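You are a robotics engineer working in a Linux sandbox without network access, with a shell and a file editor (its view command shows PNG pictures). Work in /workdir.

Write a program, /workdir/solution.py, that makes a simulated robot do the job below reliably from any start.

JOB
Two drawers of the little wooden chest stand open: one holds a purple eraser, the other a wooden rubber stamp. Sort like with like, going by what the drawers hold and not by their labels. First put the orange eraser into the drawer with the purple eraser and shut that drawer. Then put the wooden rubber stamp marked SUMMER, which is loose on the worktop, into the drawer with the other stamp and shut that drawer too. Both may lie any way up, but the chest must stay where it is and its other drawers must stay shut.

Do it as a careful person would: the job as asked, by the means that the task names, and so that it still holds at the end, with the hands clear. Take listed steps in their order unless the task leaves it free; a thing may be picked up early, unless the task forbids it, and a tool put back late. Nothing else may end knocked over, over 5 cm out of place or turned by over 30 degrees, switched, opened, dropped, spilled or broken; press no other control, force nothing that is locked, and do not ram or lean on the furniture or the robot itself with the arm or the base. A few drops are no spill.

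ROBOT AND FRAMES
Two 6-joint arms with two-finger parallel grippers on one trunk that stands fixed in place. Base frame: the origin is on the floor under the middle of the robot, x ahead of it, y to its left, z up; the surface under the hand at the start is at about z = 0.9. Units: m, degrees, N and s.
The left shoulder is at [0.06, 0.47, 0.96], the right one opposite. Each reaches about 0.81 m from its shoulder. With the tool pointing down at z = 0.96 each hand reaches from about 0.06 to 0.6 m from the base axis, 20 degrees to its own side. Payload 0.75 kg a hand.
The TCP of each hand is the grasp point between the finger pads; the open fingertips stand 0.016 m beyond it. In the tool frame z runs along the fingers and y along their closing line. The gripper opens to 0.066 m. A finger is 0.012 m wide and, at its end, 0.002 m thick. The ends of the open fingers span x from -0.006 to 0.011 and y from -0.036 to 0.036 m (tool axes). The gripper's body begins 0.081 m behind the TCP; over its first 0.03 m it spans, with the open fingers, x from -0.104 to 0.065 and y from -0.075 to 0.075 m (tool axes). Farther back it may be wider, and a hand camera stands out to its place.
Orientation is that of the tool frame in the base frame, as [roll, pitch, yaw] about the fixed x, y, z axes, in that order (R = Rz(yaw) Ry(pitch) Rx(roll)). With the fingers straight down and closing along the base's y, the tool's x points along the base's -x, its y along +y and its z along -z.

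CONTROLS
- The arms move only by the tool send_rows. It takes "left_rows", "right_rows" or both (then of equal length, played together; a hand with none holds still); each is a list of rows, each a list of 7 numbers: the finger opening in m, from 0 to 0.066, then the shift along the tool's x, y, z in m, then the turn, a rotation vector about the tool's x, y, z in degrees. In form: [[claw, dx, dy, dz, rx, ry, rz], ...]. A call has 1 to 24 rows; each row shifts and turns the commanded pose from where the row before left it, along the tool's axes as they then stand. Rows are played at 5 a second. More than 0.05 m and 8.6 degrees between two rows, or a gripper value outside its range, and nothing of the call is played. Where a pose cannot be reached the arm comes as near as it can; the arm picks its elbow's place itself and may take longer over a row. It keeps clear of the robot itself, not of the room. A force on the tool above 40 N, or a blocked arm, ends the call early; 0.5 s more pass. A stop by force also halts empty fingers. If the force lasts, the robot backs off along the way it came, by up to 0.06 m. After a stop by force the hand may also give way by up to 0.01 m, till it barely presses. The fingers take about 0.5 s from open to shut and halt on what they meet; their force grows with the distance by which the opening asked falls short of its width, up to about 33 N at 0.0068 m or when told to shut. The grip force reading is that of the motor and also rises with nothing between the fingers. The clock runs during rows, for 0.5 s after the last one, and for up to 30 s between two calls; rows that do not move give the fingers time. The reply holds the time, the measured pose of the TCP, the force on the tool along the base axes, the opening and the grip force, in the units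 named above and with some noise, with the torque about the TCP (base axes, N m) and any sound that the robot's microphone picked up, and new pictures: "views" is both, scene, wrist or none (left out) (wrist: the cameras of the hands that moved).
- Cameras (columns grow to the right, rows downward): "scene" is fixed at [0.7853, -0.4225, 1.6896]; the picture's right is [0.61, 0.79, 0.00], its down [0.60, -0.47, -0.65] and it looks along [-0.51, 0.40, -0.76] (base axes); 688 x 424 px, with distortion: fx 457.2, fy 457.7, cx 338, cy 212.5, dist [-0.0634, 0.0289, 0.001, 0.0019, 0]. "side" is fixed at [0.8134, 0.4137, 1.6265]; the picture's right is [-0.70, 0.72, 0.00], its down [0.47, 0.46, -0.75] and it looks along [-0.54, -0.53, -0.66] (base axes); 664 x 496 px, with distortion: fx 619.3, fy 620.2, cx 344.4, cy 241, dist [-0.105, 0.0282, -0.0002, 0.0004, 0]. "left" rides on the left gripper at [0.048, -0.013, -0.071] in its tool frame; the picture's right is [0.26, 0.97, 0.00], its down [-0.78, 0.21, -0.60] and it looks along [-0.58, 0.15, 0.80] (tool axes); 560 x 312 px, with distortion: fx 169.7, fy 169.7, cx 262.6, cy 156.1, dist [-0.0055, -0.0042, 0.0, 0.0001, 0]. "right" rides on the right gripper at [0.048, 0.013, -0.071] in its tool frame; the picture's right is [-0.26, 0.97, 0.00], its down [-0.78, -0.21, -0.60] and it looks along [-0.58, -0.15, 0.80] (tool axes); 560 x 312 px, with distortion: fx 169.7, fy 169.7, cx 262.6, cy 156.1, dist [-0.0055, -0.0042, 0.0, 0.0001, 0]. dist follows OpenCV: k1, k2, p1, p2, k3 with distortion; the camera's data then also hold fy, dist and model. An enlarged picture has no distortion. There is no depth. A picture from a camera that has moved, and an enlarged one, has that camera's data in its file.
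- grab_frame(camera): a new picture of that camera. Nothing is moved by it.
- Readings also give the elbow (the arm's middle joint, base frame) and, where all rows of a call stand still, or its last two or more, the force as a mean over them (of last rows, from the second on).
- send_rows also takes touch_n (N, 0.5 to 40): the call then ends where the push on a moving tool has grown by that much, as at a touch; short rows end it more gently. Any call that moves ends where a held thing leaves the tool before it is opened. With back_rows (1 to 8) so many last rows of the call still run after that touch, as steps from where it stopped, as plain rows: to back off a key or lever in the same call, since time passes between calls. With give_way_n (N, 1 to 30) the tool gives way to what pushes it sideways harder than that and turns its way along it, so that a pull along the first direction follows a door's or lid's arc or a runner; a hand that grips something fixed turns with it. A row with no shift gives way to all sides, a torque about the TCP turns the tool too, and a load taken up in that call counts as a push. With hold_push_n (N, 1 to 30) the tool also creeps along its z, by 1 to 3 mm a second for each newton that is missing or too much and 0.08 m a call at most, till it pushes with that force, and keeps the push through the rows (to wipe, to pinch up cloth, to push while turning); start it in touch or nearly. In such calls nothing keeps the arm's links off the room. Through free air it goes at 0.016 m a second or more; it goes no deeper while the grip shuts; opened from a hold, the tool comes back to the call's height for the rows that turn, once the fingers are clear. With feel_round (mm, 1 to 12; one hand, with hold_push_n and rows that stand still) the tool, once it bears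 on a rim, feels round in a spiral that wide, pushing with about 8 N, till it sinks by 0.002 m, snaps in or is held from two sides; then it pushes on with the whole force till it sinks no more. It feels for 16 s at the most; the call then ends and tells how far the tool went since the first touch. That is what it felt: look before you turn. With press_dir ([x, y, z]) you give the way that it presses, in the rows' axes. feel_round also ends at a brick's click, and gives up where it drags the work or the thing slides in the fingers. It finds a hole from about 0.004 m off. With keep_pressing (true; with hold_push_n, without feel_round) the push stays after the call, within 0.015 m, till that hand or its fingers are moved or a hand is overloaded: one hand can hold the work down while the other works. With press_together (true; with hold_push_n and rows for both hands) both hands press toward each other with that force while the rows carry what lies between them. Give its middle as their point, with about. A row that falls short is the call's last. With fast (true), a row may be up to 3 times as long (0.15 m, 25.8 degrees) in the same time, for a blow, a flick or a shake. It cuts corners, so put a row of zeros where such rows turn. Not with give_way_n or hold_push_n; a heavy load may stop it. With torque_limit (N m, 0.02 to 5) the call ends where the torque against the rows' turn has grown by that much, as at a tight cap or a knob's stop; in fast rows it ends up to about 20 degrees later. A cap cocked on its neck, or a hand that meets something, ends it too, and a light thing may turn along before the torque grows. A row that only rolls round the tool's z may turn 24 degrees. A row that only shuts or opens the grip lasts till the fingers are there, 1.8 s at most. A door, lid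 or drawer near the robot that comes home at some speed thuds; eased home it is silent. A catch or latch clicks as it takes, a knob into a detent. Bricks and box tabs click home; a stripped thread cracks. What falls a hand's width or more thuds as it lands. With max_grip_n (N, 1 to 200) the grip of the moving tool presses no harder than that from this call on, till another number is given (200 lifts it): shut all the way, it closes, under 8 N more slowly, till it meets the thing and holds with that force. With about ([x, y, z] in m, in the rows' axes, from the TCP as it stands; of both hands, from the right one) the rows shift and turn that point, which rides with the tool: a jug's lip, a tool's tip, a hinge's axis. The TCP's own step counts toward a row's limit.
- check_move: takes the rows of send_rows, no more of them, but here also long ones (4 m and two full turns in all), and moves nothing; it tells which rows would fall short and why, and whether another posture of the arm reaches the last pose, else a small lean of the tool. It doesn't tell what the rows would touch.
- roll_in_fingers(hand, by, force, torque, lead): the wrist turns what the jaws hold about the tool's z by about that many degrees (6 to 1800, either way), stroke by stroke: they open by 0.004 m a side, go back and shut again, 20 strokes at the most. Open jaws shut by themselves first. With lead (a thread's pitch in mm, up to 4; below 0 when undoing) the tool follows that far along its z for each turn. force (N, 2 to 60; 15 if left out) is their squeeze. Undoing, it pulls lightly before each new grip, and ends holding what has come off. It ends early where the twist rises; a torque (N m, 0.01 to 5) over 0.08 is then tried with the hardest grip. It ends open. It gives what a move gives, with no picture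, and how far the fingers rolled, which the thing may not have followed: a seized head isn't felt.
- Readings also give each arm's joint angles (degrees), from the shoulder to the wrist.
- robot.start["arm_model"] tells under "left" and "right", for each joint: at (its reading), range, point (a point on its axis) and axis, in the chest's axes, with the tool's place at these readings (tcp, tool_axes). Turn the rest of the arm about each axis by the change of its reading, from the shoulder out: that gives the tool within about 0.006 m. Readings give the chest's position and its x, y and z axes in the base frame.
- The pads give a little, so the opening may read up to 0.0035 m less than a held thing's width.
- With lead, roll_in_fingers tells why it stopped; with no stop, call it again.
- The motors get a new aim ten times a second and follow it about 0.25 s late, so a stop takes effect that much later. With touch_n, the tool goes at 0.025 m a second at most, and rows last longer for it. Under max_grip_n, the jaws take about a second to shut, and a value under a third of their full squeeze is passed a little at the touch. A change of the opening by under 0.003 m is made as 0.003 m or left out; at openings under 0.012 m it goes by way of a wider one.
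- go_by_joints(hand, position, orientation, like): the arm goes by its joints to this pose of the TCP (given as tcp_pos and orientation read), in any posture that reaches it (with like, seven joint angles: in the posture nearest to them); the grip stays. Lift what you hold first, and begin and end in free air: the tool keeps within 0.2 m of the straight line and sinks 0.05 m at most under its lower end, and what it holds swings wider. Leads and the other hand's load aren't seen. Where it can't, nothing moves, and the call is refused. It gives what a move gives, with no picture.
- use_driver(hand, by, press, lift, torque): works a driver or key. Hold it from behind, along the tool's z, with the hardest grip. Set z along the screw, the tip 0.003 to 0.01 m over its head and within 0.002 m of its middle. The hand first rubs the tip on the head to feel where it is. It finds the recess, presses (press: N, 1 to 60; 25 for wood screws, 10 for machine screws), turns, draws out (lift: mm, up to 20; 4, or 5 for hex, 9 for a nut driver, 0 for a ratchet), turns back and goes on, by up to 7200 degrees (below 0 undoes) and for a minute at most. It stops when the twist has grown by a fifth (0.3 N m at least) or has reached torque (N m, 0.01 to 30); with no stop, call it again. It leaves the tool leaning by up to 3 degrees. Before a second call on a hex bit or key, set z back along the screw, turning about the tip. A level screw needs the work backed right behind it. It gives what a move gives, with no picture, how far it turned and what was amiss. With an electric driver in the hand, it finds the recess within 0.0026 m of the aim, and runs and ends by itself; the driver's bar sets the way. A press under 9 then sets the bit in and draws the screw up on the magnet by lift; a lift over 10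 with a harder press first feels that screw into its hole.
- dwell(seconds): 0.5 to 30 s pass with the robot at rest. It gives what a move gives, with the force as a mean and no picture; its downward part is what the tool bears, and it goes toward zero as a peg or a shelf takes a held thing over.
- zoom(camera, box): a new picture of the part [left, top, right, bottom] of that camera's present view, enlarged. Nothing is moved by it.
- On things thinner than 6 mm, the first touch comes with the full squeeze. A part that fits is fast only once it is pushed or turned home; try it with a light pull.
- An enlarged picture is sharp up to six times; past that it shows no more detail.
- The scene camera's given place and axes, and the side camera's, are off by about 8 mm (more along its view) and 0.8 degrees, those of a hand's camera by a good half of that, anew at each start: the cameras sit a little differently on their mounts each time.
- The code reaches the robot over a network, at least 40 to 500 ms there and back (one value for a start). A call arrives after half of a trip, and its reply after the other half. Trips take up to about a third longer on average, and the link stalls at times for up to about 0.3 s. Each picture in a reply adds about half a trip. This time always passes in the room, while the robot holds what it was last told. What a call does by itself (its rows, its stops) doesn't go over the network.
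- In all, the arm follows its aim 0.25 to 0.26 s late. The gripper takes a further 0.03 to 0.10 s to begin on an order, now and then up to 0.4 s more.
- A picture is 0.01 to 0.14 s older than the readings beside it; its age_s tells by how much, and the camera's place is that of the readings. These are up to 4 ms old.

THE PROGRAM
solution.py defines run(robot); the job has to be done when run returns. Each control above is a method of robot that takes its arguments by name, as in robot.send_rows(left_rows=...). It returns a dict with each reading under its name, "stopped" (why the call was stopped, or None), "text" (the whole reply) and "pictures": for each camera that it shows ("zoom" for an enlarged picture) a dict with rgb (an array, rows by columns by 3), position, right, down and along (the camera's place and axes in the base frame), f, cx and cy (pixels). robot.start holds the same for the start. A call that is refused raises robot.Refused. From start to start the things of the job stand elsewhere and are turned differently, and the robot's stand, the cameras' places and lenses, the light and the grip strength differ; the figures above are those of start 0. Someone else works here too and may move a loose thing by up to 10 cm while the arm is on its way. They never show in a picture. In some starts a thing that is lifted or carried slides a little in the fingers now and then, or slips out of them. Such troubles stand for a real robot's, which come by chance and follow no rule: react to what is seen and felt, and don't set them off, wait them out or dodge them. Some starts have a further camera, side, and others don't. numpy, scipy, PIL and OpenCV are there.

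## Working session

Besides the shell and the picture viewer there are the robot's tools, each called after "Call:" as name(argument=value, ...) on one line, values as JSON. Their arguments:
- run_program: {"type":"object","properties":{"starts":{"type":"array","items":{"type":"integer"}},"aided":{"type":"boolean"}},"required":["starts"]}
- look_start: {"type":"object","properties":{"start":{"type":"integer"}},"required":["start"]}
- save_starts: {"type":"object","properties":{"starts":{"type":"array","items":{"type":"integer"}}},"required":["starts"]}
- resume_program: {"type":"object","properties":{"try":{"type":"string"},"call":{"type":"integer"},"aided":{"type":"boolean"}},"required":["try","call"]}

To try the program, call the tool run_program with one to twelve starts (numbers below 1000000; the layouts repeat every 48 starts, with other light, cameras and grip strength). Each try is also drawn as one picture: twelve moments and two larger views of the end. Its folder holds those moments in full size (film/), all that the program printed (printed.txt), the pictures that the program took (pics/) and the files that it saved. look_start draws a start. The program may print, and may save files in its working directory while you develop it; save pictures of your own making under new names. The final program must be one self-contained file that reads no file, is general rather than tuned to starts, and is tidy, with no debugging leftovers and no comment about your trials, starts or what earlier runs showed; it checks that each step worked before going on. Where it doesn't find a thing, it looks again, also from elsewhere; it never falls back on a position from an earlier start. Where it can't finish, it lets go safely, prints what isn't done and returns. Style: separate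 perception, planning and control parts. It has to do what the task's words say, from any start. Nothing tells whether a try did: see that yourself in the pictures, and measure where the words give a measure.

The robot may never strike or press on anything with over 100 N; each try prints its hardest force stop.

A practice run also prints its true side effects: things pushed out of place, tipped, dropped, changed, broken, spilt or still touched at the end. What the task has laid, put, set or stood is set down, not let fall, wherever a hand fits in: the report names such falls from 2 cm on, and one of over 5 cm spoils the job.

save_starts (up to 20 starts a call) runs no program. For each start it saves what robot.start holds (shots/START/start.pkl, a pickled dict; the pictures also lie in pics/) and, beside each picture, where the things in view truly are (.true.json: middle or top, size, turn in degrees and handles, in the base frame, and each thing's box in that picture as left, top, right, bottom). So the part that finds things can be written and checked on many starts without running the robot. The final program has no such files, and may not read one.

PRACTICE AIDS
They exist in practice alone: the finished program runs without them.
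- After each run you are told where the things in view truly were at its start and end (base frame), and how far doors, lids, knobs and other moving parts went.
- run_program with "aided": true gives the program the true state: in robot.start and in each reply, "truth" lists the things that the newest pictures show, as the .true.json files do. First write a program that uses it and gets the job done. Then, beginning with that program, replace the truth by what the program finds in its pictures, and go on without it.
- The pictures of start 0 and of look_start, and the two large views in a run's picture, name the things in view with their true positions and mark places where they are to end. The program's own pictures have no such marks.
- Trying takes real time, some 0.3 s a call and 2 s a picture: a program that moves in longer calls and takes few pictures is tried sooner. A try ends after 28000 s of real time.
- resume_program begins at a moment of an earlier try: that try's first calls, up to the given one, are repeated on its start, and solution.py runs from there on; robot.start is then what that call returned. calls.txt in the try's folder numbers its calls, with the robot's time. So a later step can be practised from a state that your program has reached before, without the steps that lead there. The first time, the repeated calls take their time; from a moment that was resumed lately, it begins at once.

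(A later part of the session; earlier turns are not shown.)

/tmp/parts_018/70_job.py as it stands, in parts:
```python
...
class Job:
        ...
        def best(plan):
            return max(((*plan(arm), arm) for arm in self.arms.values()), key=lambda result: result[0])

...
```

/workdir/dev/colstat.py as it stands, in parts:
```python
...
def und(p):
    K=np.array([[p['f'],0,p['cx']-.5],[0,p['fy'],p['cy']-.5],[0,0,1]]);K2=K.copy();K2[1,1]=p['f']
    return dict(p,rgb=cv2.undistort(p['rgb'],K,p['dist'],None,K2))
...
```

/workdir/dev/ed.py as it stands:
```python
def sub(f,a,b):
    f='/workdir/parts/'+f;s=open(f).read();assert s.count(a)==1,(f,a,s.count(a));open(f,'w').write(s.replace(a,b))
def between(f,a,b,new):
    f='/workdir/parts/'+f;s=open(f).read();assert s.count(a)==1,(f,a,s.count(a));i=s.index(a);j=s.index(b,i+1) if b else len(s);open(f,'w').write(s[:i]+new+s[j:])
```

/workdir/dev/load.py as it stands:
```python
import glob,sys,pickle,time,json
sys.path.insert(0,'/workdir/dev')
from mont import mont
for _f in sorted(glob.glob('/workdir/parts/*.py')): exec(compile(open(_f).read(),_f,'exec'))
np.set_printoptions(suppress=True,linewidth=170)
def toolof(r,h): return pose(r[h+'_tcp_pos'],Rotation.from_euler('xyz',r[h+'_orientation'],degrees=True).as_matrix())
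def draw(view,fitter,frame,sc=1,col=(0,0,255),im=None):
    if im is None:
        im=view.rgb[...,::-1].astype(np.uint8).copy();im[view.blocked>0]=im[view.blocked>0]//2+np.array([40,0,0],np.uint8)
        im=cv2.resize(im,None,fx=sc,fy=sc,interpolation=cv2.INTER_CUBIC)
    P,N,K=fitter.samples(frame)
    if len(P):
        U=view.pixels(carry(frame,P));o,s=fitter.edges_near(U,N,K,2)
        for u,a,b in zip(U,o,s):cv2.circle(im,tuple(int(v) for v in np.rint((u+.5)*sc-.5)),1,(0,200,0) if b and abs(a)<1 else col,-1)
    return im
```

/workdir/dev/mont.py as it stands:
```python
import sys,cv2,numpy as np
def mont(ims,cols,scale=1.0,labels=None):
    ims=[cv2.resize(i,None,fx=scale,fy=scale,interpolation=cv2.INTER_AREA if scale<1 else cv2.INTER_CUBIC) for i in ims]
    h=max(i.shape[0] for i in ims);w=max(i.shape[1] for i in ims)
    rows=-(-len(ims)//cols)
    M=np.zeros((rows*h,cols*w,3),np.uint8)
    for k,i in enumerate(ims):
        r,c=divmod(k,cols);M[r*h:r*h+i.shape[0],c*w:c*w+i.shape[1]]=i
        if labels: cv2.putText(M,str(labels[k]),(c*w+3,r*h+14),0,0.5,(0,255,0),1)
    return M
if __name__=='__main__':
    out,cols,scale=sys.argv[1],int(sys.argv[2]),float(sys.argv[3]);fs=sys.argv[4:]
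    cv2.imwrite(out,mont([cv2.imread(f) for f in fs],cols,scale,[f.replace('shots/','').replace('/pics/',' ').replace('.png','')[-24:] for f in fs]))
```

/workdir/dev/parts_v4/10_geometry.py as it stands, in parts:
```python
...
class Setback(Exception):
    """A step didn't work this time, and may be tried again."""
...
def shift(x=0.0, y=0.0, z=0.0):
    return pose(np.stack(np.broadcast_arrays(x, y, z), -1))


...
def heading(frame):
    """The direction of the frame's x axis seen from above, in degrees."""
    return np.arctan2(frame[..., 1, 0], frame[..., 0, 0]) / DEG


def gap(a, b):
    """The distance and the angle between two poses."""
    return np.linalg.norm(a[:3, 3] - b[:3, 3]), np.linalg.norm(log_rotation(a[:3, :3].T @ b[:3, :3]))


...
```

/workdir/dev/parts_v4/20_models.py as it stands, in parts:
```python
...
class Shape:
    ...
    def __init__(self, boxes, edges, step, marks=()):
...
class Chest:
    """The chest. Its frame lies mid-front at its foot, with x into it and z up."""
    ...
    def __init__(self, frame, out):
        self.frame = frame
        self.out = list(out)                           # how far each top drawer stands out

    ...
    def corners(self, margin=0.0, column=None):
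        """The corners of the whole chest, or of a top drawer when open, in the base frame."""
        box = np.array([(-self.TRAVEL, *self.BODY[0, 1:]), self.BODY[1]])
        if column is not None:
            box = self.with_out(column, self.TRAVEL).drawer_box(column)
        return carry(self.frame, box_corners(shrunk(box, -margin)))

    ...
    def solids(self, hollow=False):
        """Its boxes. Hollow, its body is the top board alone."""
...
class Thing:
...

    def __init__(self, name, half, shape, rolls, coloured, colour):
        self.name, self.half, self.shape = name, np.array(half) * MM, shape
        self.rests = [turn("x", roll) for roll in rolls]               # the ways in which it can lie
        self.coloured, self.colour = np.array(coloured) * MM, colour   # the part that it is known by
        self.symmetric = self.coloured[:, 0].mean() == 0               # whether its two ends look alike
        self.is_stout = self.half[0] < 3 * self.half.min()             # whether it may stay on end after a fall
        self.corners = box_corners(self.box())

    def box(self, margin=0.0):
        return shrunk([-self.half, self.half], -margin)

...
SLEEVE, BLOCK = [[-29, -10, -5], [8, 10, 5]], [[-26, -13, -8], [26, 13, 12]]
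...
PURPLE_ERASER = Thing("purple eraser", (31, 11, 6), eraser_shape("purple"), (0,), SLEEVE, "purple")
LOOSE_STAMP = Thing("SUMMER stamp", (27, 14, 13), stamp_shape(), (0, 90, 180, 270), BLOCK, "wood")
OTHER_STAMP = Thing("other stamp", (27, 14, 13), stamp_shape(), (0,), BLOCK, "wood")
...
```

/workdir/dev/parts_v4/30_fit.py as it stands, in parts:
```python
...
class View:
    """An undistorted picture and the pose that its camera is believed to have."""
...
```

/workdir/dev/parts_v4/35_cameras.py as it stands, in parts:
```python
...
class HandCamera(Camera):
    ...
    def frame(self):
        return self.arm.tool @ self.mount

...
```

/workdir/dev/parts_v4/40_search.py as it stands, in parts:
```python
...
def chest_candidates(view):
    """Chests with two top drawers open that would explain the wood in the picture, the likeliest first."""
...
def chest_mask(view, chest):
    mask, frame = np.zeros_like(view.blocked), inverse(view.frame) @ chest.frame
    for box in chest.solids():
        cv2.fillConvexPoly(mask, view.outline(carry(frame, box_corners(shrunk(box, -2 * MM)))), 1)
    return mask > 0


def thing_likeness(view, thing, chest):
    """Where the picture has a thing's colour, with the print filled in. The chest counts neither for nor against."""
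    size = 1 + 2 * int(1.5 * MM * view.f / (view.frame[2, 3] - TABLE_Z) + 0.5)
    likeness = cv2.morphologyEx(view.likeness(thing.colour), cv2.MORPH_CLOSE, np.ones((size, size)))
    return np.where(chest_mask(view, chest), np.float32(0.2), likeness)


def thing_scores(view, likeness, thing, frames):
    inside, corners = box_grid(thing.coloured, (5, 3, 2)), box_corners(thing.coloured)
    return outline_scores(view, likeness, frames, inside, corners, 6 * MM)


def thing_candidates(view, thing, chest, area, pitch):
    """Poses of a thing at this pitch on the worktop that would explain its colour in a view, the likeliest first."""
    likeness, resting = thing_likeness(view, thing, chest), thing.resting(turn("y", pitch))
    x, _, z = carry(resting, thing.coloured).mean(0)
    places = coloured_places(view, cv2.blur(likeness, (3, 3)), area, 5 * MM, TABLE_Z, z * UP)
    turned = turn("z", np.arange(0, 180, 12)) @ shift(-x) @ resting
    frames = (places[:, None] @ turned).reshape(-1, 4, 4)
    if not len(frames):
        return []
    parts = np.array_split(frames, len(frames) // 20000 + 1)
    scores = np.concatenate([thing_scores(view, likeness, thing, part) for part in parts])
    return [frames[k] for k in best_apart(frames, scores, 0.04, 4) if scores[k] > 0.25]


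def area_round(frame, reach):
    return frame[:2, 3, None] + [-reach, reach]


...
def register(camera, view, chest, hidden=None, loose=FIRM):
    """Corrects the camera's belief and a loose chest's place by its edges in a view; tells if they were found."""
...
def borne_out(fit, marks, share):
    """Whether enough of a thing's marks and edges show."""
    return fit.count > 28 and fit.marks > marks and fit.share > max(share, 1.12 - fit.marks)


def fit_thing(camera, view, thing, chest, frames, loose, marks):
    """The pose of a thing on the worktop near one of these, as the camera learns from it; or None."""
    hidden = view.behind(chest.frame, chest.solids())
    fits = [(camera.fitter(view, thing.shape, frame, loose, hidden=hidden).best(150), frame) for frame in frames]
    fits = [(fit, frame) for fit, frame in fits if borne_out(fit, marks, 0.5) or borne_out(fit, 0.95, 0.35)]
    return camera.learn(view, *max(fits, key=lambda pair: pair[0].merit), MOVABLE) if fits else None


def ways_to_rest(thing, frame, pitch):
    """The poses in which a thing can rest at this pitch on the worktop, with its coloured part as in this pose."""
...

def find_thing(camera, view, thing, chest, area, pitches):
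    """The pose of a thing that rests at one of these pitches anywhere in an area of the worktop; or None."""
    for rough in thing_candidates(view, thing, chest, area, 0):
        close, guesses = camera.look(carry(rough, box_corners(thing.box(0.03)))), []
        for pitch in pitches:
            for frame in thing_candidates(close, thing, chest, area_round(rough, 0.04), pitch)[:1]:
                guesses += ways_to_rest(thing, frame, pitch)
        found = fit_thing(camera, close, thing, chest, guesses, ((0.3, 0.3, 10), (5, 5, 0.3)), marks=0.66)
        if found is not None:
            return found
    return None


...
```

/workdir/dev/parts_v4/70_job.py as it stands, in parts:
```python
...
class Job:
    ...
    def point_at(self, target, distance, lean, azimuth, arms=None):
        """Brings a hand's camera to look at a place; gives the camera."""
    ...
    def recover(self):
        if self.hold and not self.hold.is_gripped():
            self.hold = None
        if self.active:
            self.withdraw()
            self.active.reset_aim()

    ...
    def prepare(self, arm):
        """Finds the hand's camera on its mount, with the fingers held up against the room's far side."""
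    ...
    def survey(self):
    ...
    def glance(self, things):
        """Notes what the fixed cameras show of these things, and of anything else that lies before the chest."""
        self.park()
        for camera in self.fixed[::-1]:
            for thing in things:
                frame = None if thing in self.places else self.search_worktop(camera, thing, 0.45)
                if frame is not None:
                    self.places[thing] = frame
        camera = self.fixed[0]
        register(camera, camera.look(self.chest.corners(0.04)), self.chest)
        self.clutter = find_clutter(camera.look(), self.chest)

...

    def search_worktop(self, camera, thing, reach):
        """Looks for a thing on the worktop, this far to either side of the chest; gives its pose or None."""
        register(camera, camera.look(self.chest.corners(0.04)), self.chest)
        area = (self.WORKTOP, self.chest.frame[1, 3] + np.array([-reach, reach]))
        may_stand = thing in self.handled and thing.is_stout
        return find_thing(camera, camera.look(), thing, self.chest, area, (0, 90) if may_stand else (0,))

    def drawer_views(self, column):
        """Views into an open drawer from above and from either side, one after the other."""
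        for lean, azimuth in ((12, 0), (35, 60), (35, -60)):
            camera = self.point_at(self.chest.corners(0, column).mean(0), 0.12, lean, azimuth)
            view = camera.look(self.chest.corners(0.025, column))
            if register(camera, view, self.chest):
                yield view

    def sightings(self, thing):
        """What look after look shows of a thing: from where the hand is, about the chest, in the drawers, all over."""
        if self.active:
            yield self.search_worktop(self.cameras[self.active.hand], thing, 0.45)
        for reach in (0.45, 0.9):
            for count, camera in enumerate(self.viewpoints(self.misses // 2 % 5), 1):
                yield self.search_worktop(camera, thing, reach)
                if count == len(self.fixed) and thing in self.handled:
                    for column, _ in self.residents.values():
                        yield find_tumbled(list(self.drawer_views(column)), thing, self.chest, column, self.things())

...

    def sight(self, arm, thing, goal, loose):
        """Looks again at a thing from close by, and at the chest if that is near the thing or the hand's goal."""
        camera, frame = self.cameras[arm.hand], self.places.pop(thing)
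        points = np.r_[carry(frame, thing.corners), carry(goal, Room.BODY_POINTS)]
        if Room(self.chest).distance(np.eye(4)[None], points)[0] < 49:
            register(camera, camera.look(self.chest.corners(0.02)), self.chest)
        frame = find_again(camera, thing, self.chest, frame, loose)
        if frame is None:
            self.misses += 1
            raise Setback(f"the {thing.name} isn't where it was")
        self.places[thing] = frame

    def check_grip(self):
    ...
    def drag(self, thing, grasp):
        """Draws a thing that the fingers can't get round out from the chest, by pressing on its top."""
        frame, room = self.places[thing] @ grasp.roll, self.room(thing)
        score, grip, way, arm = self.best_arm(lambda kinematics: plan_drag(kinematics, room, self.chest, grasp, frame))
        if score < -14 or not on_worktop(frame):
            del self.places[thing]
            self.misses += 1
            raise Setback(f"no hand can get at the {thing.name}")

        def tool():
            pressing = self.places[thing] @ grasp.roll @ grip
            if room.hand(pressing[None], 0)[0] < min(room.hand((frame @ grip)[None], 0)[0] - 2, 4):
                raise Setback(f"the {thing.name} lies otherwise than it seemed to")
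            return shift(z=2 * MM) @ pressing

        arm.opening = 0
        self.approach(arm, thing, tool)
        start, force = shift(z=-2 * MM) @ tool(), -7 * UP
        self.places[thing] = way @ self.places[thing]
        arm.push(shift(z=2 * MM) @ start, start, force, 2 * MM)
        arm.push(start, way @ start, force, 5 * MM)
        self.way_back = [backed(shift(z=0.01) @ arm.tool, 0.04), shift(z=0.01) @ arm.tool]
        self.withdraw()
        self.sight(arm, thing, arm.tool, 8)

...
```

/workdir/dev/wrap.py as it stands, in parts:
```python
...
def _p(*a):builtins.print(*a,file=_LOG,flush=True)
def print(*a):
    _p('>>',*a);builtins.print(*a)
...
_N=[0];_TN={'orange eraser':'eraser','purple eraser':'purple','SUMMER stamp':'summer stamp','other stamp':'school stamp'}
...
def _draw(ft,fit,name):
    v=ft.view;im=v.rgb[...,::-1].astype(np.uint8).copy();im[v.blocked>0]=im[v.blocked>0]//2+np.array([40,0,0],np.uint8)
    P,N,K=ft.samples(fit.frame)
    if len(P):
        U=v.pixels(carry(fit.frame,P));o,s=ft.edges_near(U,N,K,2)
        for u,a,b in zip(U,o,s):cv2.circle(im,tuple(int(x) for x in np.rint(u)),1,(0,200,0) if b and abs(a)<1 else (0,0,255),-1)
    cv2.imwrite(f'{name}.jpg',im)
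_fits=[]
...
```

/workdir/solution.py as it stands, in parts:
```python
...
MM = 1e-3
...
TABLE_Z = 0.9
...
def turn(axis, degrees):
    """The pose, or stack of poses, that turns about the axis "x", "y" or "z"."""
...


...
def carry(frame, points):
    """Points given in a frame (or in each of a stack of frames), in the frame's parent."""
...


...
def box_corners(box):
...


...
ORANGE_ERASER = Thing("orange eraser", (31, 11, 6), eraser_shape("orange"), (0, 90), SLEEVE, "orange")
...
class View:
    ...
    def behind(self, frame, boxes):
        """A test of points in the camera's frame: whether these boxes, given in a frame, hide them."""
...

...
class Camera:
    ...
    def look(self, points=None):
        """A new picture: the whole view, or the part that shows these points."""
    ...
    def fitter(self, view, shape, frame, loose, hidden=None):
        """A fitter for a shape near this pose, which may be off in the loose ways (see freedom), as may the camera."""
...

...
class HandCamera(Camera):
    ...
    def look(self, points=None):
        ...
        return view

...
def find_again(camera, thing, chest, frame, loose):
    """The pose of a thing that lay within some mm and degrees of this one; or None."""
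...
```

```bash
cd /workdir && cat > dev/t15.py <<'EOF'
__name__='x'
exec(open('/workdir/dev/colstat.py').read())
from multiprocessing import Pool
def truth(s):
    T={}
    for c in('scene','side','left','right'):
        for t in json.load(open(f'shots/{s}/pics/000_{c}.true.json'))['things']:
            if 'centre' in t and not(t['name']=='eraser' and t['centre'][2]>.93):T[t['name']]=t
    return T
_ol=View.likeness
MODE=[0]
def lk(self,c):
    if c=='wood' and MODE[0]:return np.maximum(_ol(self,'wood'),_ol(self,'red'))
    return _ol(self,c)
View.likeness=lk
_ba=best_apart
def best_apart(f,s,d,c):return _ba(f,s,d,12 if c==4 else c)
def ranks(v,ch,P):
    out=[]
    C=ch.frame[:2,3]
    for m in(0,1):
        MODE[0]=m
        for area in(((.15,.72),C[1]+np.array([-.45,.45])),(C[0]+np.array([-.31,.17]),C[1]+np.array([-.45,.45]))):
            cs=thing_candidates(v,LOOSE_STAMP,ch,area,0);ok=[i for i,k in enumerate(cs) if np.linalg.norm(k[:2,3]-P)<.045]
            out.append((ok[0] if ok else -1,len(cs)))
    MODE[0]=0
    return out
def one(s):
    st=pickle.load(open(f'shots/{s}/start.pkl','rb'));T=truth(s);g=T['gems drawer']['centre'];C=np.array([g[0]+.027,g[1]]);line=f'{s:2d}'
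    for c in('scene','side'):
        v=View(und(st['pictures'][c]));cs=chest_candidates(v)
        ok=[k for k in cs if np.linalg.norm(k.frame[:2,3]-C)<.045]
        ch=ok[0] if ok else Chest(shift(*C,.9),[.075,.075,0])
        line+=f' | {c} '+' '.join(f'{a:2d}/{b:<2d}' for a,b in ranks(v,ch,np.array(T['summer stamp']['centre'][:2])))
    return line
def pic(run,n):
    p=json.load(open(f'runs/{run}/pics/{n}_zoom.json'));p['rgb']=cv2.imread(f'runs/{run}/pics/{n}_zoom.png')[...,::-1];return View(p)
for n in('151','158','177','184','193','201'):
    print(n,ranks(pic('037_start619',n),Chest(shift(.595,-.1,.9),[0,.075,0]),np.array([.46,.04])))
import os
for s in range(48):print(one(s),flush=True)
EOF
nproc; timeout 570 python dev/t15.py
```

```text
2
151 [(-1, 12), (-1, 2), (0, 12), (0, 3)]
158 [(3, 5), (3, 4), (0, 5), (0, 4)]
177 [(-1, 8), (-1, 9), (0, 11), (0, 12)]
184 [(8, 9), (7, 8), (1, 10), (1, 9)]
193 [(-1, 6), (-1, 7), (5, 9), (6, 9)]
201 [(10, 12), (11, 12), (0, 12), (0, 12)]
 0 | scene  0/6   0/6   0/6   0/6  | side -1/4  -1/4  -1/6  -1/6 
 1 | scene  0/10  0/9   0/10  0/10 | side  0/12  0/2   0/8   0/2 
 2 | scene  0/6   0/9   0/6   0/8  | side  2/10  2/9   2/10  3/9 
 3 | scene  0/8   0/8   0/7   0/7  | side  0/7   0/6   0/8   0/7 
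 4 | scene  1/6   1/6   1/5   1/5  | side  0/12  0/2   0/12  0/4 
 5 | scene  0/12  0/6   0/12  0/7  | side  1/7   1/7   1/7   1/7 
 6 | scene  1/11  1/10  1/11  1/10 | side  0/12  0/12  0/12  0/12
 7 | scene  0/12  0/8   0/12  0/11 | side -1/12 -1/12 -1/12 -1/12
 8 | scene  0/8   0/6   0/8   0/6  | side  0/12  0/4   0/12  0/6 
 9 | scene  0/12  0/12  0/12  0/12 | side  0/12  0/10  0/12  0/7 
10 | scene  0/3   0/4   0/5   0/7  | side  3/7   3/7   3/7   2/8 
11 | scene  1/6   1/6   2/8   4/8  | side  0/9   0/9   0/9   0/9 
12 | scene  0/6   0/6   0/6   0/6  | side  0/12  0/12  0/12  0/12
13 | scene  0/7   0/7   0/7   0/7  | side  0/4   0/4   0/7   0/6 
14 | scene  0/6   0/6   0/5   0/5  | side  0/12  0/12  0/12  0/12
15 | scene  0/9   0/5   0/10  0/5  | side  4/6   4/5   6/8   5/7 
16 | scene  0/11  0/8   0/11  0/8  | side -1/10 -1/10 -1/10 -1/10
17 | scene  0/12  0/12  0/12  0/12 | side  0/12  0/12  0/12  0/12
18 | scene  0/4   0/5   0/5   0/5  | side  0/12  0/3   0/12  0/7 
19 | scene  0/12  0/10  0/12  0/12 | side  2/9   2/8   3/10  3/9 
20 | scene  0/6   0/4   3/9   2/6  | side  0/12  0/12  0/12  0/12
21 | scene  0/7   0/7   0/6   0/6  | side  0/3   0/2   0/5   0/5 
22 | scene  0/6   0/6   0/6   0/6  | side  0/1   0/1   0/3   0/3 
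23 | scene  0/12  0/9   0/12  0/10 | side  0/12  0/12  0/12  0/12
24 | scene  0/2   0/2   0/9   0/9  | side -1/4  -1/4  -1/5  -1/5 
25 | scene -1/12 -1/4  -1/12 -1/4  | side  0/3   0/3   0/3   0/3 
26 | scene  0/12  0/12  0/12  0/12 | side  0/12  0/12  0/12  0/12
27 | scene  0/3   0/3   0/3   0/3  | side  0/12  0/3   0/12  0/5 
28 | scene  0/10  0/7   0/11  0/9  | side  0/5   0/6   0/5   0/6 
29 | scene  0/1   0/1   0/4   0/4  | side  0/5   0/6   0/5   0/6 
30 | scene  0/6   0/6   0/6   0/6  | side  0/1   0/1   0/3   0/3 
31 | scene  0/8   0/6   0/8   0/6  | side  0/12  0/10  0/12  0/10
32 | scene  1/5   1/5   1/5   1/5  | side  0/3   0/4   0/5   0/7 
33 | scene  0/12  0/6   0/12  0/7  | side  0/9   0/7   0/9   0/6 
34 | scene  0/12  0/12  0/12  0/12 | side  0/5   0/6   0/4   0/5 
35 | scene -1/12 -1/12 -1/12 -1/12 | side  6/12  3/12 -1/12 -1/12
36 | scene  0/12  0/12  0/12  0/12 | side  0/12  0/9   0/12  0/11
37 | scene  0/8   0/7   0/8   0/7  | side  0/12  0/12  0/12  0/12
38 | scene  0/6   0/6   0/6   0/6  | side  0/12  0/3   0/12  0/5 
39 | scene  0/9   0/8   0/11  0/9  | side  0/12  0/6   0/12  0/8 
40 | scene  0/8   0/8   0/8   0/7  | side  0/12  0/8   0/12  0/10
41 | scene  0/7   0/6   0/8   0/7  | side  0/12  0/12  0/12  0/12
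42 | scene  0/2   0/2   0/4   0/4  | side  0/5   0/4   0/5   0/4 
43 | scene -1/12 -1/6  -1/12 -1/7  | side -1/12 -1/12 -1/12 -1/12
44 | scene  0/3   0/4   0/3   0/4  | side  0/12  0/6   0/12  0/7 
45 | scene  1/8   1/8   1/8   1/8  | side  0/12  0/8   0/12  0/11
46 | scene  0/11  0/11  0/11  0/11 | side  0/12  0/12  0/12  0/12
47 | scene  0/12  0/5   0/12  0/7  | side  0/10  0/7   0/10  0/7 
```

```bash
cd /workdir && cat > /tmp/e.py <<'EOF'
import sys;sys.path.insert(0,'/workdir/dev')
from ed import *
sub('20_models.py','def __init__(self, name, half, shape, rolls, coloured, colour):','def __init__(self, name, half, shape, rolls, coloured, *colours):')
sub('20_models.py','''        self.coloured, self.colour = np.array(coloured) * MM, colour   # the part that it is known by
''','''        self.coloured = np.array(coloured) * MM                        # the part that it is known by
        self.colours = colours                                         # those of that part, its top's first
''')
sub('20_models.py','(0, 90, 180, 270), BLOCK, "wood")','(0, 90, 180, 270), BLOCK, "wood", "red")')
between('40_search.py','def thing_likeness(','def thing_scores(','''def thing_likeness(view, colours, chest):
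    """Where the picture has a thing's colours, with the print filled in. The chest counts neither for nor against."""
    size = 1 + 2 * int(1.5 * MM * view.f / (view.frame[2, 3] - TABLE_Z) + 0.5)
    likeness = np.max([view.likeness(colour) for colour in colours], 0)
    likeness = cv2.morphologyEx(likeness, cv2.MORPH_CLOSE, np.ones((size, size)))
    return np.where(chest_mask(view, chest), np.float32(0.2), likeness)


''')
sub('40_search.py','''def thing_candidates(view, thing, chest, area, pitch):
    """Poses of a thing at this pitch on the worktop that would explain its colour in a view, the likeliest first."""
    likeness, resting = thing_likeness(view, thing, chest), thing.resting(turn("y", pitch))
''','''def thing_candidates(view, thing, colours, chest, area, pitch):
    """Poses of a thing at this pitch on the worktop that would explain these colours in a view, the likeliest first."""
    likeness, resting = thing_likeness(view, colours, chest), thing.resting(turn("y", pitch))
''')
between('40_search.py','def find_thing(','        found = fit_thing(','''def find_thing(camera, view, thing, chest, area, tumbled):
    """The pose of a thing in an area of the worktop; or None. If it may have tumbled, any side of it may be up."""
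    colours = thing.colours if tumbled else thing.colours[:1]
    for rough in thing_candidates(view, thing, colours, chest, area, 0):
        close, guesses = camera.look(carry(rough, box_corners(thing.box(0.03)))), []
        for pitch in (0, 90) if tumbled and thing.is_stout else (0,):
            for frame in thing_candidates(close, thing, colours, chest, area_round(rough, 0.04), pitch)[:1]:
                guesses += ways_to_rest(thing, frame, pitch)
''')
between('70_job.py','    def search_worktop(','    def drawer_views(','''    def search_worktop(self, camera, thing, widely=False):
        """Looks for a thing on the worktop before the chest and to either side of it; gives its pose or None."""
        register(camera, camera.look(self.chest.corners(0.04)), self.chest)
        area = (self.WORKTOP, self.chest.frame[1, 3] + np.array([-0.45, 0.45]) * (2 if widely else 1))
        return find_thing(camera, camera.look(), thing, self.chest, area, tumbled=widely or thing in self.handled)

''')
sub('70_job.py','self.search_worktop(camera, thing, 0.45)','self.search_worktop(camera, thing)')
sub('70_job.py','self.search_worktop(self.cameras[self.active.hand], thing, 0.45)','self.search_worktop(self.cameras[self.active.hand], thing)')
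sub('70_job.py','for reach in (0.45, 0.9):','for widely in (False, True):')
sub('70_job.py','self.search_worktop(camera, thing, reach)','self.search_worktop(camera, thing, widely)')
EOF
python /tmp/e.py && grep -n "search_worktop\|thing_likeness\|thing_candidates" parts/*.py && awk 'length>120' parts/*.py
cat > dev/x_fp.py <<'EOF'
# ---- practice: try every candidate for a tumbled stamp, to see which are accepted ----
def _all(self,camera):
    register(camera,camera.look(self.chest.corners(.04)),self.chest);th=LOOSE_STAMP;view=camera.look();chest=self.chest
    area=(self.WORKTOP,chest.frame[1,3]+np.array([-.9,.9]));T=np.array(_R.truth['summer stamp']['centre']) if 'summer stamp' in _R.truth else np.zeros(3)
    for rough in thing_candidates(view,th,('red',),chest,area,0):
        close,g=camera.look(carry(rough,box_corners(th.box(.03)))),[]
        for p in(0,90):
            for f in thing_candidates(close,th,th.colours,chest,area_round(rough,.04),p)[:1]:g+=ways_to_rest(th,f,p)
        hidden=close.behind(chest.frame,chest.solids());n=len(_fits)
        fits=[camera.fitter(close,th.shape,f,((.3,.3,10),(5,5,.3)),hidden=hidden).best(150) for f in g]
        ok=[k for k,f in enumerate(fits) if borne_out(f,.66,.5) or borne_out(f,.95,.35)]
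        if not fits:continue
        k=max(ok or range(len(fits)),key=lambda k:fits[k].merit);f=fits[k];_N[0]+=1;_draw(_fits[n+k][0],f,f'c{_N[0]:03d}');del _fits[n:]
        _p('CAND',_N[0],camera.name,f'd{np.linalg.norm(rough[:2,3]-T[:2])*1000:.0f} mk{f.marks:.2f} sh{f.share:.2f} n{f.count:.0f}','ACCEPT' if ok else '')
def _jr(self):
    for arm in self.arms.values():self.prepare(arm)
    self.survey()
    for camera in self.fixed:_all(self,camera)
    for y in(-.2,.4,-.55):
        try:_all(self,self.point_at((.42,y,TABLE_Z),.27,28,0))
        except Setback:self.recover()
Job.run=_jr
EOF
dev/build.sh dev && cat dev/x_fp.py >> solution.py
```

```text
parts/40_search.py:69:def thing_likeness(view, colours, chest):
parts/40_search.py:82:def thing_candidates(view, thing, colours, chest, area, pitch):
parts/40_search.py:84:    likeness, resting = thing_likeness(view, colours, chest), thing.resting(turn("y", pitch))
parts/40_search.py:160:    for rough in thing_candidates(view, thing, colours, chest, area, 0):
parts/40_search.py:163:            for frame in thing_candidates(close, thing, colours, chest, area_round(rough, 0.04), pitch)[:1]:
parts/70_job.py:226:                frame = None if thing in self.places else self.search_worktop(camera, thing)
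parts/70_job.py:250:    def search_worktop(self, camera, thing, widely=False):
parts/70_job.py:267:            yield self.search_worktop(self.cameras[self.active.hand], thing)
parts/70_job.py:270:                yield self.search_worktop(camera, thing, widely)
```

Call:
run_program(starts=[11,20,35,15], aided=true)

```text
start 11: the program ran to its end; ended at 60 s after 38 calls; force stops 0; side effects: none; picture: runs/038_start11/film.png
truly, at the start (base frame, m): eraser middle [0.355, -0.09, 0.906], turned 140.0 degrees; inside of the tags drawer top [0.521, -0.029, 0.958], turned -90.0 degrees; tags drawer middle [0.518, -0.029, 0.97], slid to 0.075 (shut 0.0, open 0.075); summer stamp middle [0.373, 0.226, 0.913], turned 43.0 degrees; inside of the gems drawer top [0.521, 0.05, 0.958], turned -90.0 degrees; gems drawer middle [0.518, 0.05, 0.97], slid to 0.075 (shut 0.0, open 0.075); school stamp middle [0.54, 0.05, 0.971], turned -90.0 degrees; buttons drawer middle [0.593, 0.129, 0.97], slid to 0.0 (shut 0.0, open 0.075); eraser middle [0.54, -0.028, 0.964], turned -90.0 degrees; studs drawer middle [0.593, 0.129, 0.92], slid to 0.0 (shut 0.0, open 0.075); foam square middle [0.558, 0.307, 0.901], turned -90.0 degrees; foam square middle [0.545, 0.331, 0.901], turned -90.0 degrees; foam square middle [0.558, 0.319, 0.901], turned -90.0 degrees; foam square middle [0.57, 0.294, 0.901], turned -90.0 degrees; trim chest middle [0.6, 0.05, 0.952], turned -90.0 degrees; foam square middle [0.545, 0.344, 0.901], turned -90.0 degrees
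truly, at the end (base frame, m): eraser middle [0.355, -0.09, 0.906], turned 140.0 degrees; inside of the tags drawer top [0.521, -0.029, 0.958], turned -90.0 degrees; tags drawer middle [0.518, -0.029, 0.97], slid to 0.075 (shut 0.0, open 0.075); summer stamp middle [0.373, 0.226, 0.913], turned 43.0 degrees; inside of the gems drawer top [0.521, 0.05, 0.958], turned -90.0 degrees; gems drawer middle [0.518, 0.05, 0.97], slid to 0.075 (shut 0.0, open 0.075); foam square middle [0.533, 0.406, 0.901], turned -90.0 degrees; foam square middle [0.533, 0.393, 0.901], turned -90.0 degrees; foam square middle [0.533, 0.381, 0.901], turned -90.0 degrees; foam square middle [0.533, 0.369, 0.901], turned -90.0 degrees; foam square middle [0.545, 0.406, 0.901], turned -90.0 degrees; foam square middle [0.545, 0.393, 0.901], turned -90.0 degrees; foam square middle [0.545, 0.381, 0.901], turned -90.0 degrees; foam square middle [0.545, 0.369, 0.901], turned -90.0 degrees; foam square middle [0.558, 0.406, 0.901], turned -90.0 degrees; foam square middle [0.545, 0.356, 0.901], turned -90.0 degrees
truly, parts that move: tags drawer slides from 0 (shut) to 75 (open) mm: 75 at the start, 75 to 75 on the way, 75 at the end; gems drawer slides from 0 (shut) to 75 (open) mm: 75 at the start, 75 to 75 on the way, 75 at the end; buttons drawer slides from 0 (shut) to 75 (open) mm: 0 at the start, 0 to 0 on the way, 0 at the end; studs drawer slides from 0 (shut) to 75 (open) mm: 0 at the start, 0 to 0 on the way, 0 at the end; spares drawer slides from 0 (shut) to 75 (open) mm: 0 at the start, 0 to 0 on the way, 0 at the end; scraps drawer slides from 0 (shut) to 75 (open) mm: 0 at the start, 0 to 0 on the way, 0 at the end
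cpu 20 calls 38

start 20: the program ran to its end; ended at 75 s after 43 calls; force stops 0; side effects: none; picture: runs/038_start20/film.png
truly, at the start (base frame, m): eraser middle [0.384, -0.195, 0.906], turned 45.0 degrees; inside of the tags drawer top [0.521, -0.029, 0.958], turned -90.0 degrees; tags drawer middle [0.518, -0.029, 0.97], slid to 0.075 (shut 0.0, open 0.075); summer stamp middle [0.461, 0.244, 0.913], turned -74.0 degrees; inside of the gems drawer top [0.521, 0.05, 0.958], turned -90.0 degrees; gems drawer middle [0.518, 0.05, 0.97], slid to 0.075 (shut 0.0, open 0.075); school stamp middle [0.54, 0.05, 0.971], turned -90.0 degrees; eraser middle [0.54, -0.028, 0.964], turned -90.0 degrees; buttons drawer middle [0.593, 0.129, 0.97], slid to 0.0 (shut 0.0, open 0.075); trim chest middle [0.6, 0.05, 0.952], turned -90.0 degrees; studs drawer middle [0.593, 0.129, 0.92], slid to 0.0 (shut 0.0, open 0.075)
truly, at the end (base frame, m): eraser middle [0.384, -0.195, 0.906], turned 45.0 degrees; inside of the tags drawer top [0.521, -0.029, 0.958], turned -90.0 degrees; tags drawer middle [0.518, -0.029, 0.97], slid to 0.075 (shut 0.0, open 0.075); summer stamp middle [0.461, 0.244, 0.913], turned -74.0 degrees; inside of the gems drawer top [0.521, 0.05, 0.958], turned -90.0 degrees; gems drawer middle [0.518, 0.05, 0.97], slid to 0.075 (shut 0.0, open 0.075); foam square middle [0.533, 0.406, 0.901], turned -90.0 degrees; foam square middle [0.533, 0.393, 0.901], turned -90.0 degrees; foam square middle [0.533, 0.381, 0.901], turned -90.0 degrees; foam square middle [0.545, 0.406, 0.901], turned -90.0 degrees; foam square middle [0.533, 0.368, 0.901], turned -90.0 degrees; foam square middle [0.545, 0.393, 0.901], turned -90.0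 degrees; foam square middle [0.545, 0.381, 0.901], turned -90.0 degrees; foam square middle [0.545, 0.368, 0.901], turned -90.0 degrees; foam square middle [0.558, 0.406, 0.901], turned -90.0 degrees; foam square middle [0.558, 0.393, 0.901], turned -90.0 degrees
truly, parts that move: tags drawer slides from 0 (shut) to 75 (open) mm: 75 at the start, 75 to 75 on the way, 75 at the end; gems drawer slides from 0 (shut) to 75 (open) mm: 75 at the start, 75 to 75 on the way, 75 at the end; buttons drawer slides from 0 (shut) to 75 (open) mm: 0 at the start, 0 to 0 on the way, 0 at the end; studs drawer slides from 0 (shut) to 75 (open) mm: 0 at the start, 0 to 0 on the way, 0 at the end; top middle drawer unit drawer slides from 0 (shut) to 475 (open) mm: 0 at the start, 0 to 0 on the way, 0 at the end; scraps drawer slides from 0 (shut) to 75 (open) mm: 0 at the start, 0 to 0 on the way, 0 at the end
cpu 31 calls 43

start 35: the program ran to its end; ended at 65 s after 37 calls; force stops 0; side effects: none; picture: runs/038_start35/film.png
truly, at the start (base frame, m): eraser middle [0.437, -0.17, 0.906], turned 53.0 degrees; inside of the tags drawer top [0.571, 0.021, 0.958], turned -90.0 degrees; tags drawer middle [0.568, 0.021, 0.97], slid to 0.075 (shut 0.0, open 0.075); summer stamp middle [0.503, 0.154, 0.913], turned 168.0 degrees; inside of the gems drawer top [0.571, 0.1, 0.958], turned -90.0 degrees; gems drawer middle [0.568, 0.1, 0.97], slid to 0.075 (shut 0.0, open 0.075); school stamp middle [0.59, 0.1, 0.971], turned -90.0 degrees; eraser middle [0.59, 0.022, 0.964], turned -90.0 degrees; buttons drawer middle [0.643, 0.179, 0.97], slid to 0.0 (shut 0.0, open 0.075); top right drawer unit drawer middle [0.527, -0.45, 0.779], slid to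 0.0 (shut 0.0, open 0.475)
truly, at the end (base frame, m): eraser middle [0.437, -0.17, 0.906], turned 53.0 degrees; inside of the tags drawer top [0.571, 0.021, 0.958], turned -90.0 degrees; tags drawer middle [0.568, 0.021, 0.97], slid to 0.075 (shut 0.0, open 0.075); summer stamp middle [0.503, 0.154, 0.913], turned 168.0 degrees; inside of the gems drawer top [0.571, 0.1, 0.958], turned -90.0 degrees; gems drawer middle [0.568, 0.1, 0.97], slid to 0.075 (shut 0.0, open 0.075); foam square middle [0.583, 0.456, 0.901], turned -90.0 degrees; foam square middle [0.583, 0.443, 0.901], turned -90.0 degrees; foam square middle [0.583, 0.431, 0.901], turned -90.0 degrees; foam square middle [0.583, 0.419, 0.901], turned -90.0 degrees; foam square middle [0.595, 0.456, 0.901], turned -90.0 degrees; foam square middle [0.595, 0.443, 0.901], turned -90.0 degrees; foam square middle [0.595, 0.431, 0.901], turned -90.0 degrees; foam square middle [0.595, 0.419, 0.901], turned -90.0 degrees; foam square middle [0.595, 0.406, 0.901], turned -90.0 degrees; foam square middle [0.595, 0.394, 0.901], turned -90.0 degrees
truly, parts that move: tags drawer slides from 0 (shut) to 75 (open) mm: 75 at the start, 75 to 75 on the way, 75 at the end; gems drawer slides from 0 (shut) to 75 (open) mm: 75 at the start, 75 to 75 on the way, 75 at the end; buttons drawer slides from 0 (shut) to 75 (open) mm: 0 at the start, 0 to 0 on the way, 0 at the end; top right drawer unit drawer slides from 0 (shut) to 475 (open) mm: 0 at the start, 0 to 0 on the way, 0 at the end; spares drawer slides from 0 (shut) to 75 (open) mm: 0 at the start, 0 to 0 on the way, 0 at the end; studs drawer slides from 0 (shut) to 75 (open) mm: 0 at the start, 0 to 0 on the way, 0 at the end; top middle drawer unit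 drawer slides from 0 (shut) to 475 (open) mm: 0 at the start, 0 to 0 on the way, 0 at the end
cpu 20 calls 37

start 15: the program ran to its end; ended at 80 s after 43 calls; force stops 0; side effects: none; picture: runs/038_start15/film.png
truly, at the start (base frame, m): eraser middle [0.473, 0.286, 0.906], turned -39.0 degrees; inside of the tags drawer top [0.521, 0.471, 0.958], turned -90.0 degrees; tags drawer middle [0.518, 0.471, 0.97], slid to 0.075 (shut 0.0, open 0.075); summer stamp middle [0.364, 0.708, 0.913], turned 74.0 degrees; inside of the gems drawer top [0.521, 0.55, 0.958], turned -90.0 degrees; gems drawer middle [0.518, 0.55, 0.97], slid to 0.075 (shut 0.0, open 0.075); eraser middle [0.54, 0.472, 0.964], turned -90.0 degrees; school stamp middle [0.54, 0.55, 0.971], turned -90.0 degrees; scraps drawer middle [0.593, 0.471, 0.92], slid to 0.0 (shut 0.0, open 0.075); trim chest middle [0.6, 0.55, 0.952], turned -90.0 degrees
truly, at the end (base frame, m): eraser middle [0.473, 0.286, 0.906], turned -39.0 degrees; inside of the tags drawer top [0.521, 0.471, 0.958], turned -90.0 degrees; tags drawer middle [0.518, 0.471, 0.97], slid to 0.075 (shut 0.0, open 0.075); summer stamp middle [0.364, 0.708, 0.913], turned 74.0 degrees; inside of the gems drawer top [0.521, 0.55, 0.958], turned -90.0 degrees; gems drawer middle [0.518, 0.55, 0.97], slid to 0.075 (shut 0.0, open 0.075); eraser middle [0.54, 0.472, 0.964], turned -90.0 degrees; school stamp middle [0.54, 0.55, 0.971], turned -90.0 degrees; scraps drawer middle [0.593, 0.471, 0.92], slid to 0.0 (shut 0.0, open 0.075); trim chest middle [0.6, 0.55, 0.952], turned -90.0 degrees; buttons drawer middle [0.593, 0.629, 0.97], slid to 0.0 (shut 0.0, open 0.075); studs drawer middle [0.593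, 0.629, 0.92], slid to 0.0 (shut 0.0, open 0.075)
truly, parts that move: tags drawer slides from 0 (shut) to 75 (open) mm: 75 at the start, 75 to 75 on the way, 75 at the end; gems drawer slides from 0 (shut) to 75 (open) mm: 75 at the start, 75 to 75 on the way, 75 at the end; scraps drawer slides from 0 (shut) to 75 (open) mm: 0 at the start, 0 to 0 on the way, 0 at the end; buttons drawer slides from 0 (shut) to 75 (open) mm: 0 at the start, 0 to 0 on the way, 0 at the end; studs drawer slides from 0 (shut) to 75 (open) mm: 0 at the start, 0 to 0 on the way, 0 at the end; spares drawer slides from 0 (shut) to 75 (open) mm: 0 at the start, 0 to 0 on the way, 0 at the end; top right drawer unit drawer slides from 0 (shut) to 475 (open) mm: 0 at the start, 0 to 0 on the way, 0 at the end
cpu 33 calls 43
```

```bash
cd /workdir && grep -h CAND runs/038_*/log.txt | tr '\n' ';'; echo; python dev/mont.py /tmp/m.png 6 0.36 $(ls runs/038_*/c0*.jpg | head -36)
```

```text
CAND 9 scene d671 mk0.56 sh0.61 n44 ;CAND 10 scene d698 mk0.56 sh0.59 n42 ;CAND 11 scene d313 mk-0.00 sh0.53 n38 ;CAND 13 side d329 mk0.34 sh0.49 n43 ;CAND 15 right d692 mk-0.02 sh0.51 n97 ;CAND 16 right d666 mk0.19 sh0.48 n91 ;CAND 9 scene d666 mk0.01 sh0.60 n43 ;CAND 10 scene d683 mk0.01 sh0.60 n43 ;CAND 11 scene d417 mk0.03 sh0.42 n25 ;CAND 13 side d673 mk0.21 sh0.51 n31 ;CAND 14 side d693 mk-0.04 sh0.66 n41 ;CAND 16 right d669 mk-0.03 sh0.76 n45 ;CAND 17 right d667 mk0.04 sh0.74 n34 ;CAND 18 right d664 mk-0.03 sh0.76 n45 ;CAND 21 right d685 mk0.03 sh0.70 n42 ;CAND 22 right d718 mk0.37 sh0.41 n66 ;CAND 23 right d669 mk0.46 sh0.37 n60 ;CAND 24 right d678 mk0.18 sh0.69 n41 ;CAND 9 scene d672 mk0.03 sh0.49 n35 ;CAND 10 scene d686 mk0.30 sh0.44 n32 ;CAND 11 scene d466 mk0.79 sh0.68 n137 ACCEPT;CAND 13 side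 d666 mk0.08 sh0.61 n44 ;CAND 14 side d677 mk0.13 sh0.79 n74 ;CAND 15 side d458 mk0.57 sh0.34 n55 ;CAND 17 right d682 mk0.04 sh0.86 n39 ;CAND 18 right d672 mk0.04 sh0.86 n38 ;CAND 19 right d646 mk0.05 sh0.60 n37 ;CAND 22 right d705 mk0.56 sh0.63 n40 ;CAND 23 right d691 mk0.32 sh0.58 n36 ;CAND 24 right d685 mk0.15 sh0.30 n37 ;CAND 9 scene d540 mk0.56 sh0.76 n29 ;CAND 11 side d533 mk0.02 sh0.46 n33 ;CAND 12 side d523 mk0.03 sh0.54 n39 ;CAND 14 right d522 mk0.01 sh0.58 n35 ;CAND 15 right d532 mk0.34 sh0.64 n39 ;CAND 16 right d500 mk0.08 sh0.72 n44 ;
```

View /tmp/m.png

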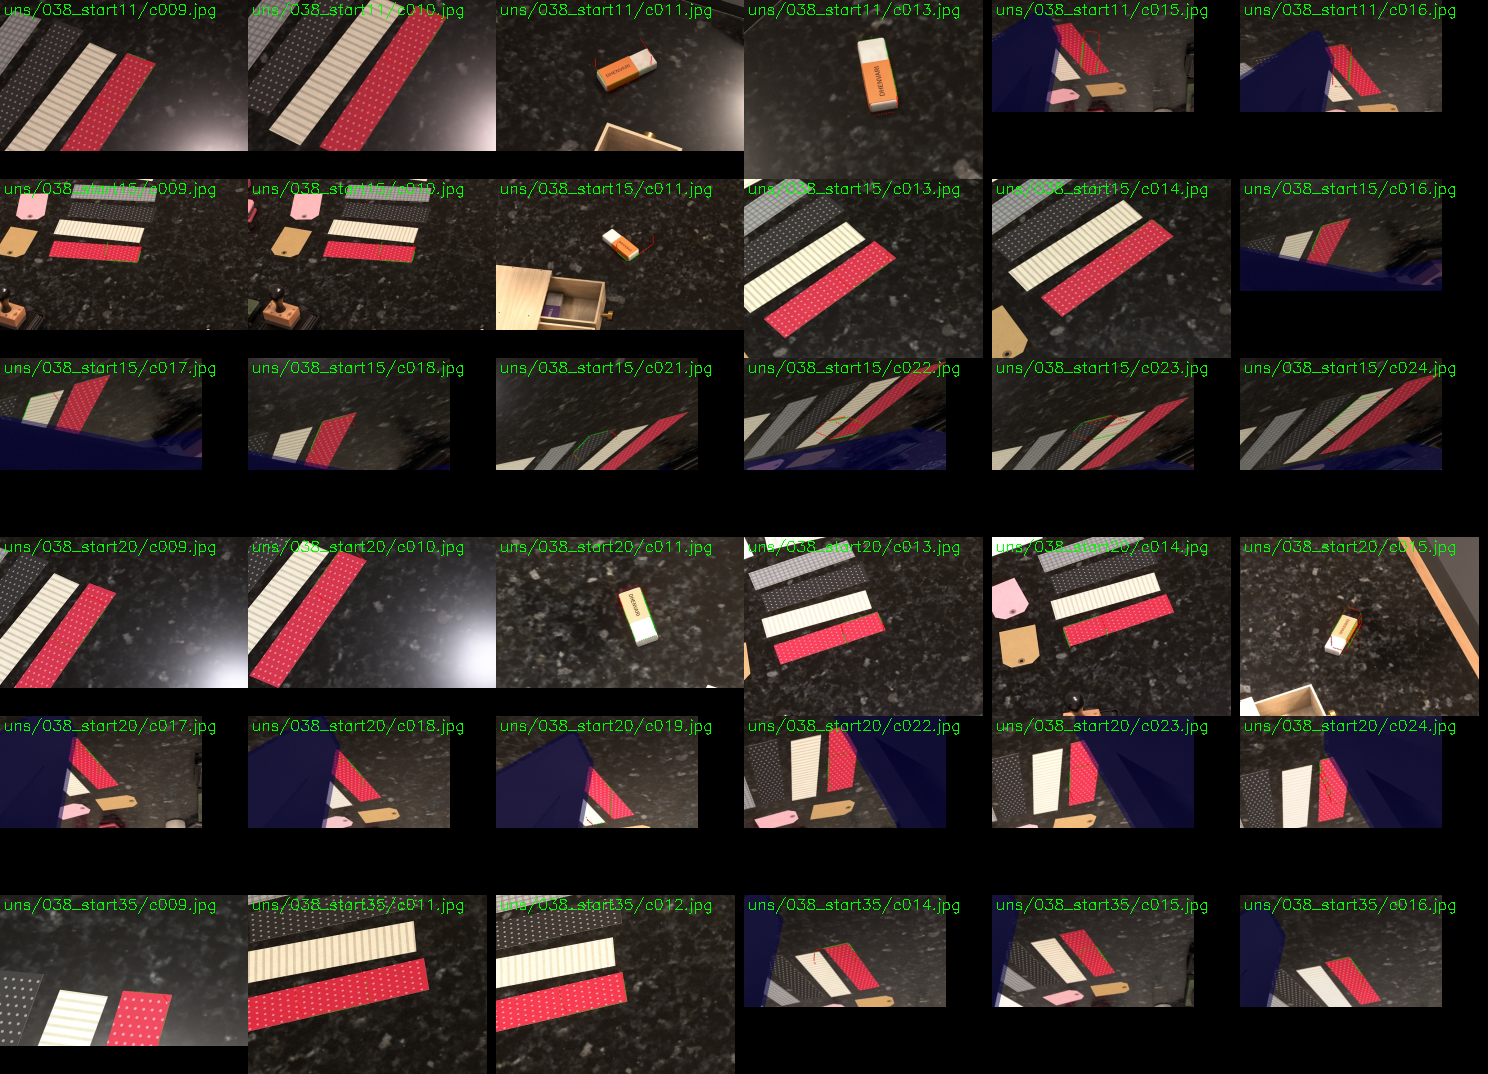

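```bash
cd /workdir && grep -n -A4 "^def gap" parts/10_geometry.py && cat > /tmp/e.py <<'EOF'
import sys;sys.path.insert(0,'/workdir/dev')
from ed import *
sub('70_job.py','''            del self.places[thing]
            self.misses += 1
            raise Setback(f"no hand can get at the {thing.name}")
''','''            self.doubt(frame)
            raise Setback(f"no hand can get at the {thing.name}")
''')
sub('70_job.py','''    def sight(self, arm, thing, goal, loose):
''','''    def doubt(self, frame):
        """Forgets what was seen to lie at this place: one thing may have been taken for another."""
        self.places = {thing: seen for thing, seen in self.places.items() if gap(seen, frame)[0] > 0.025}
        self.misses += 1

    def sight(self, arm, thing, goal, loose):
''')
sub('70_job.py','''        frame = find_again(camera, thing, self.chest, frame, loose)
        if frame is None:
            self.misses += 1
            raise Setback(f"the {thing.name} isn't where it was")
        self.places[thing] = frame
''','''        found = find_again(camera, thing, self.chest, frame, loose)
        if found is None:
            self.doubt(frame)
            raise Setback(f"the {thing.name} isn't where it was")
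        self.places[thing] = found
''')
EOF
python /tmp/e.py; awk 'length>120' parts/*.py
cat > dev/x_ph.py <<'EOF'
# ---- practice: a phantom stamp on the eraser at the first glance ----
_og=Job.glance
def _gl(self,things):
    _og(self,things)
    if len(things)==2 and ORANGE_ERASER in self.places and abs(self.chest.frame[1,3]+.1)>.03:
        f=self.places[ORANGE_ERASER];self.places[LOOSE_STAMP]=shift(*f[:2,3],.913)@turn('z',heading(f))@shift(-.004,.007);_p('PHANTOM')
Job.glance=_gl
EOF
dev/build.sh dev && cat dev/x_ph.py >> solution.py
```

```text
77:def gap(a, b):
78-    """The distance and the angle between two poses."""
79-    return np.linalg.norm(a[:3, 3] - b[:3, 3]), np.linalg.norm(log_rotation(a[:3, :3].T @ b[:3, :3]))
80-
81-
```

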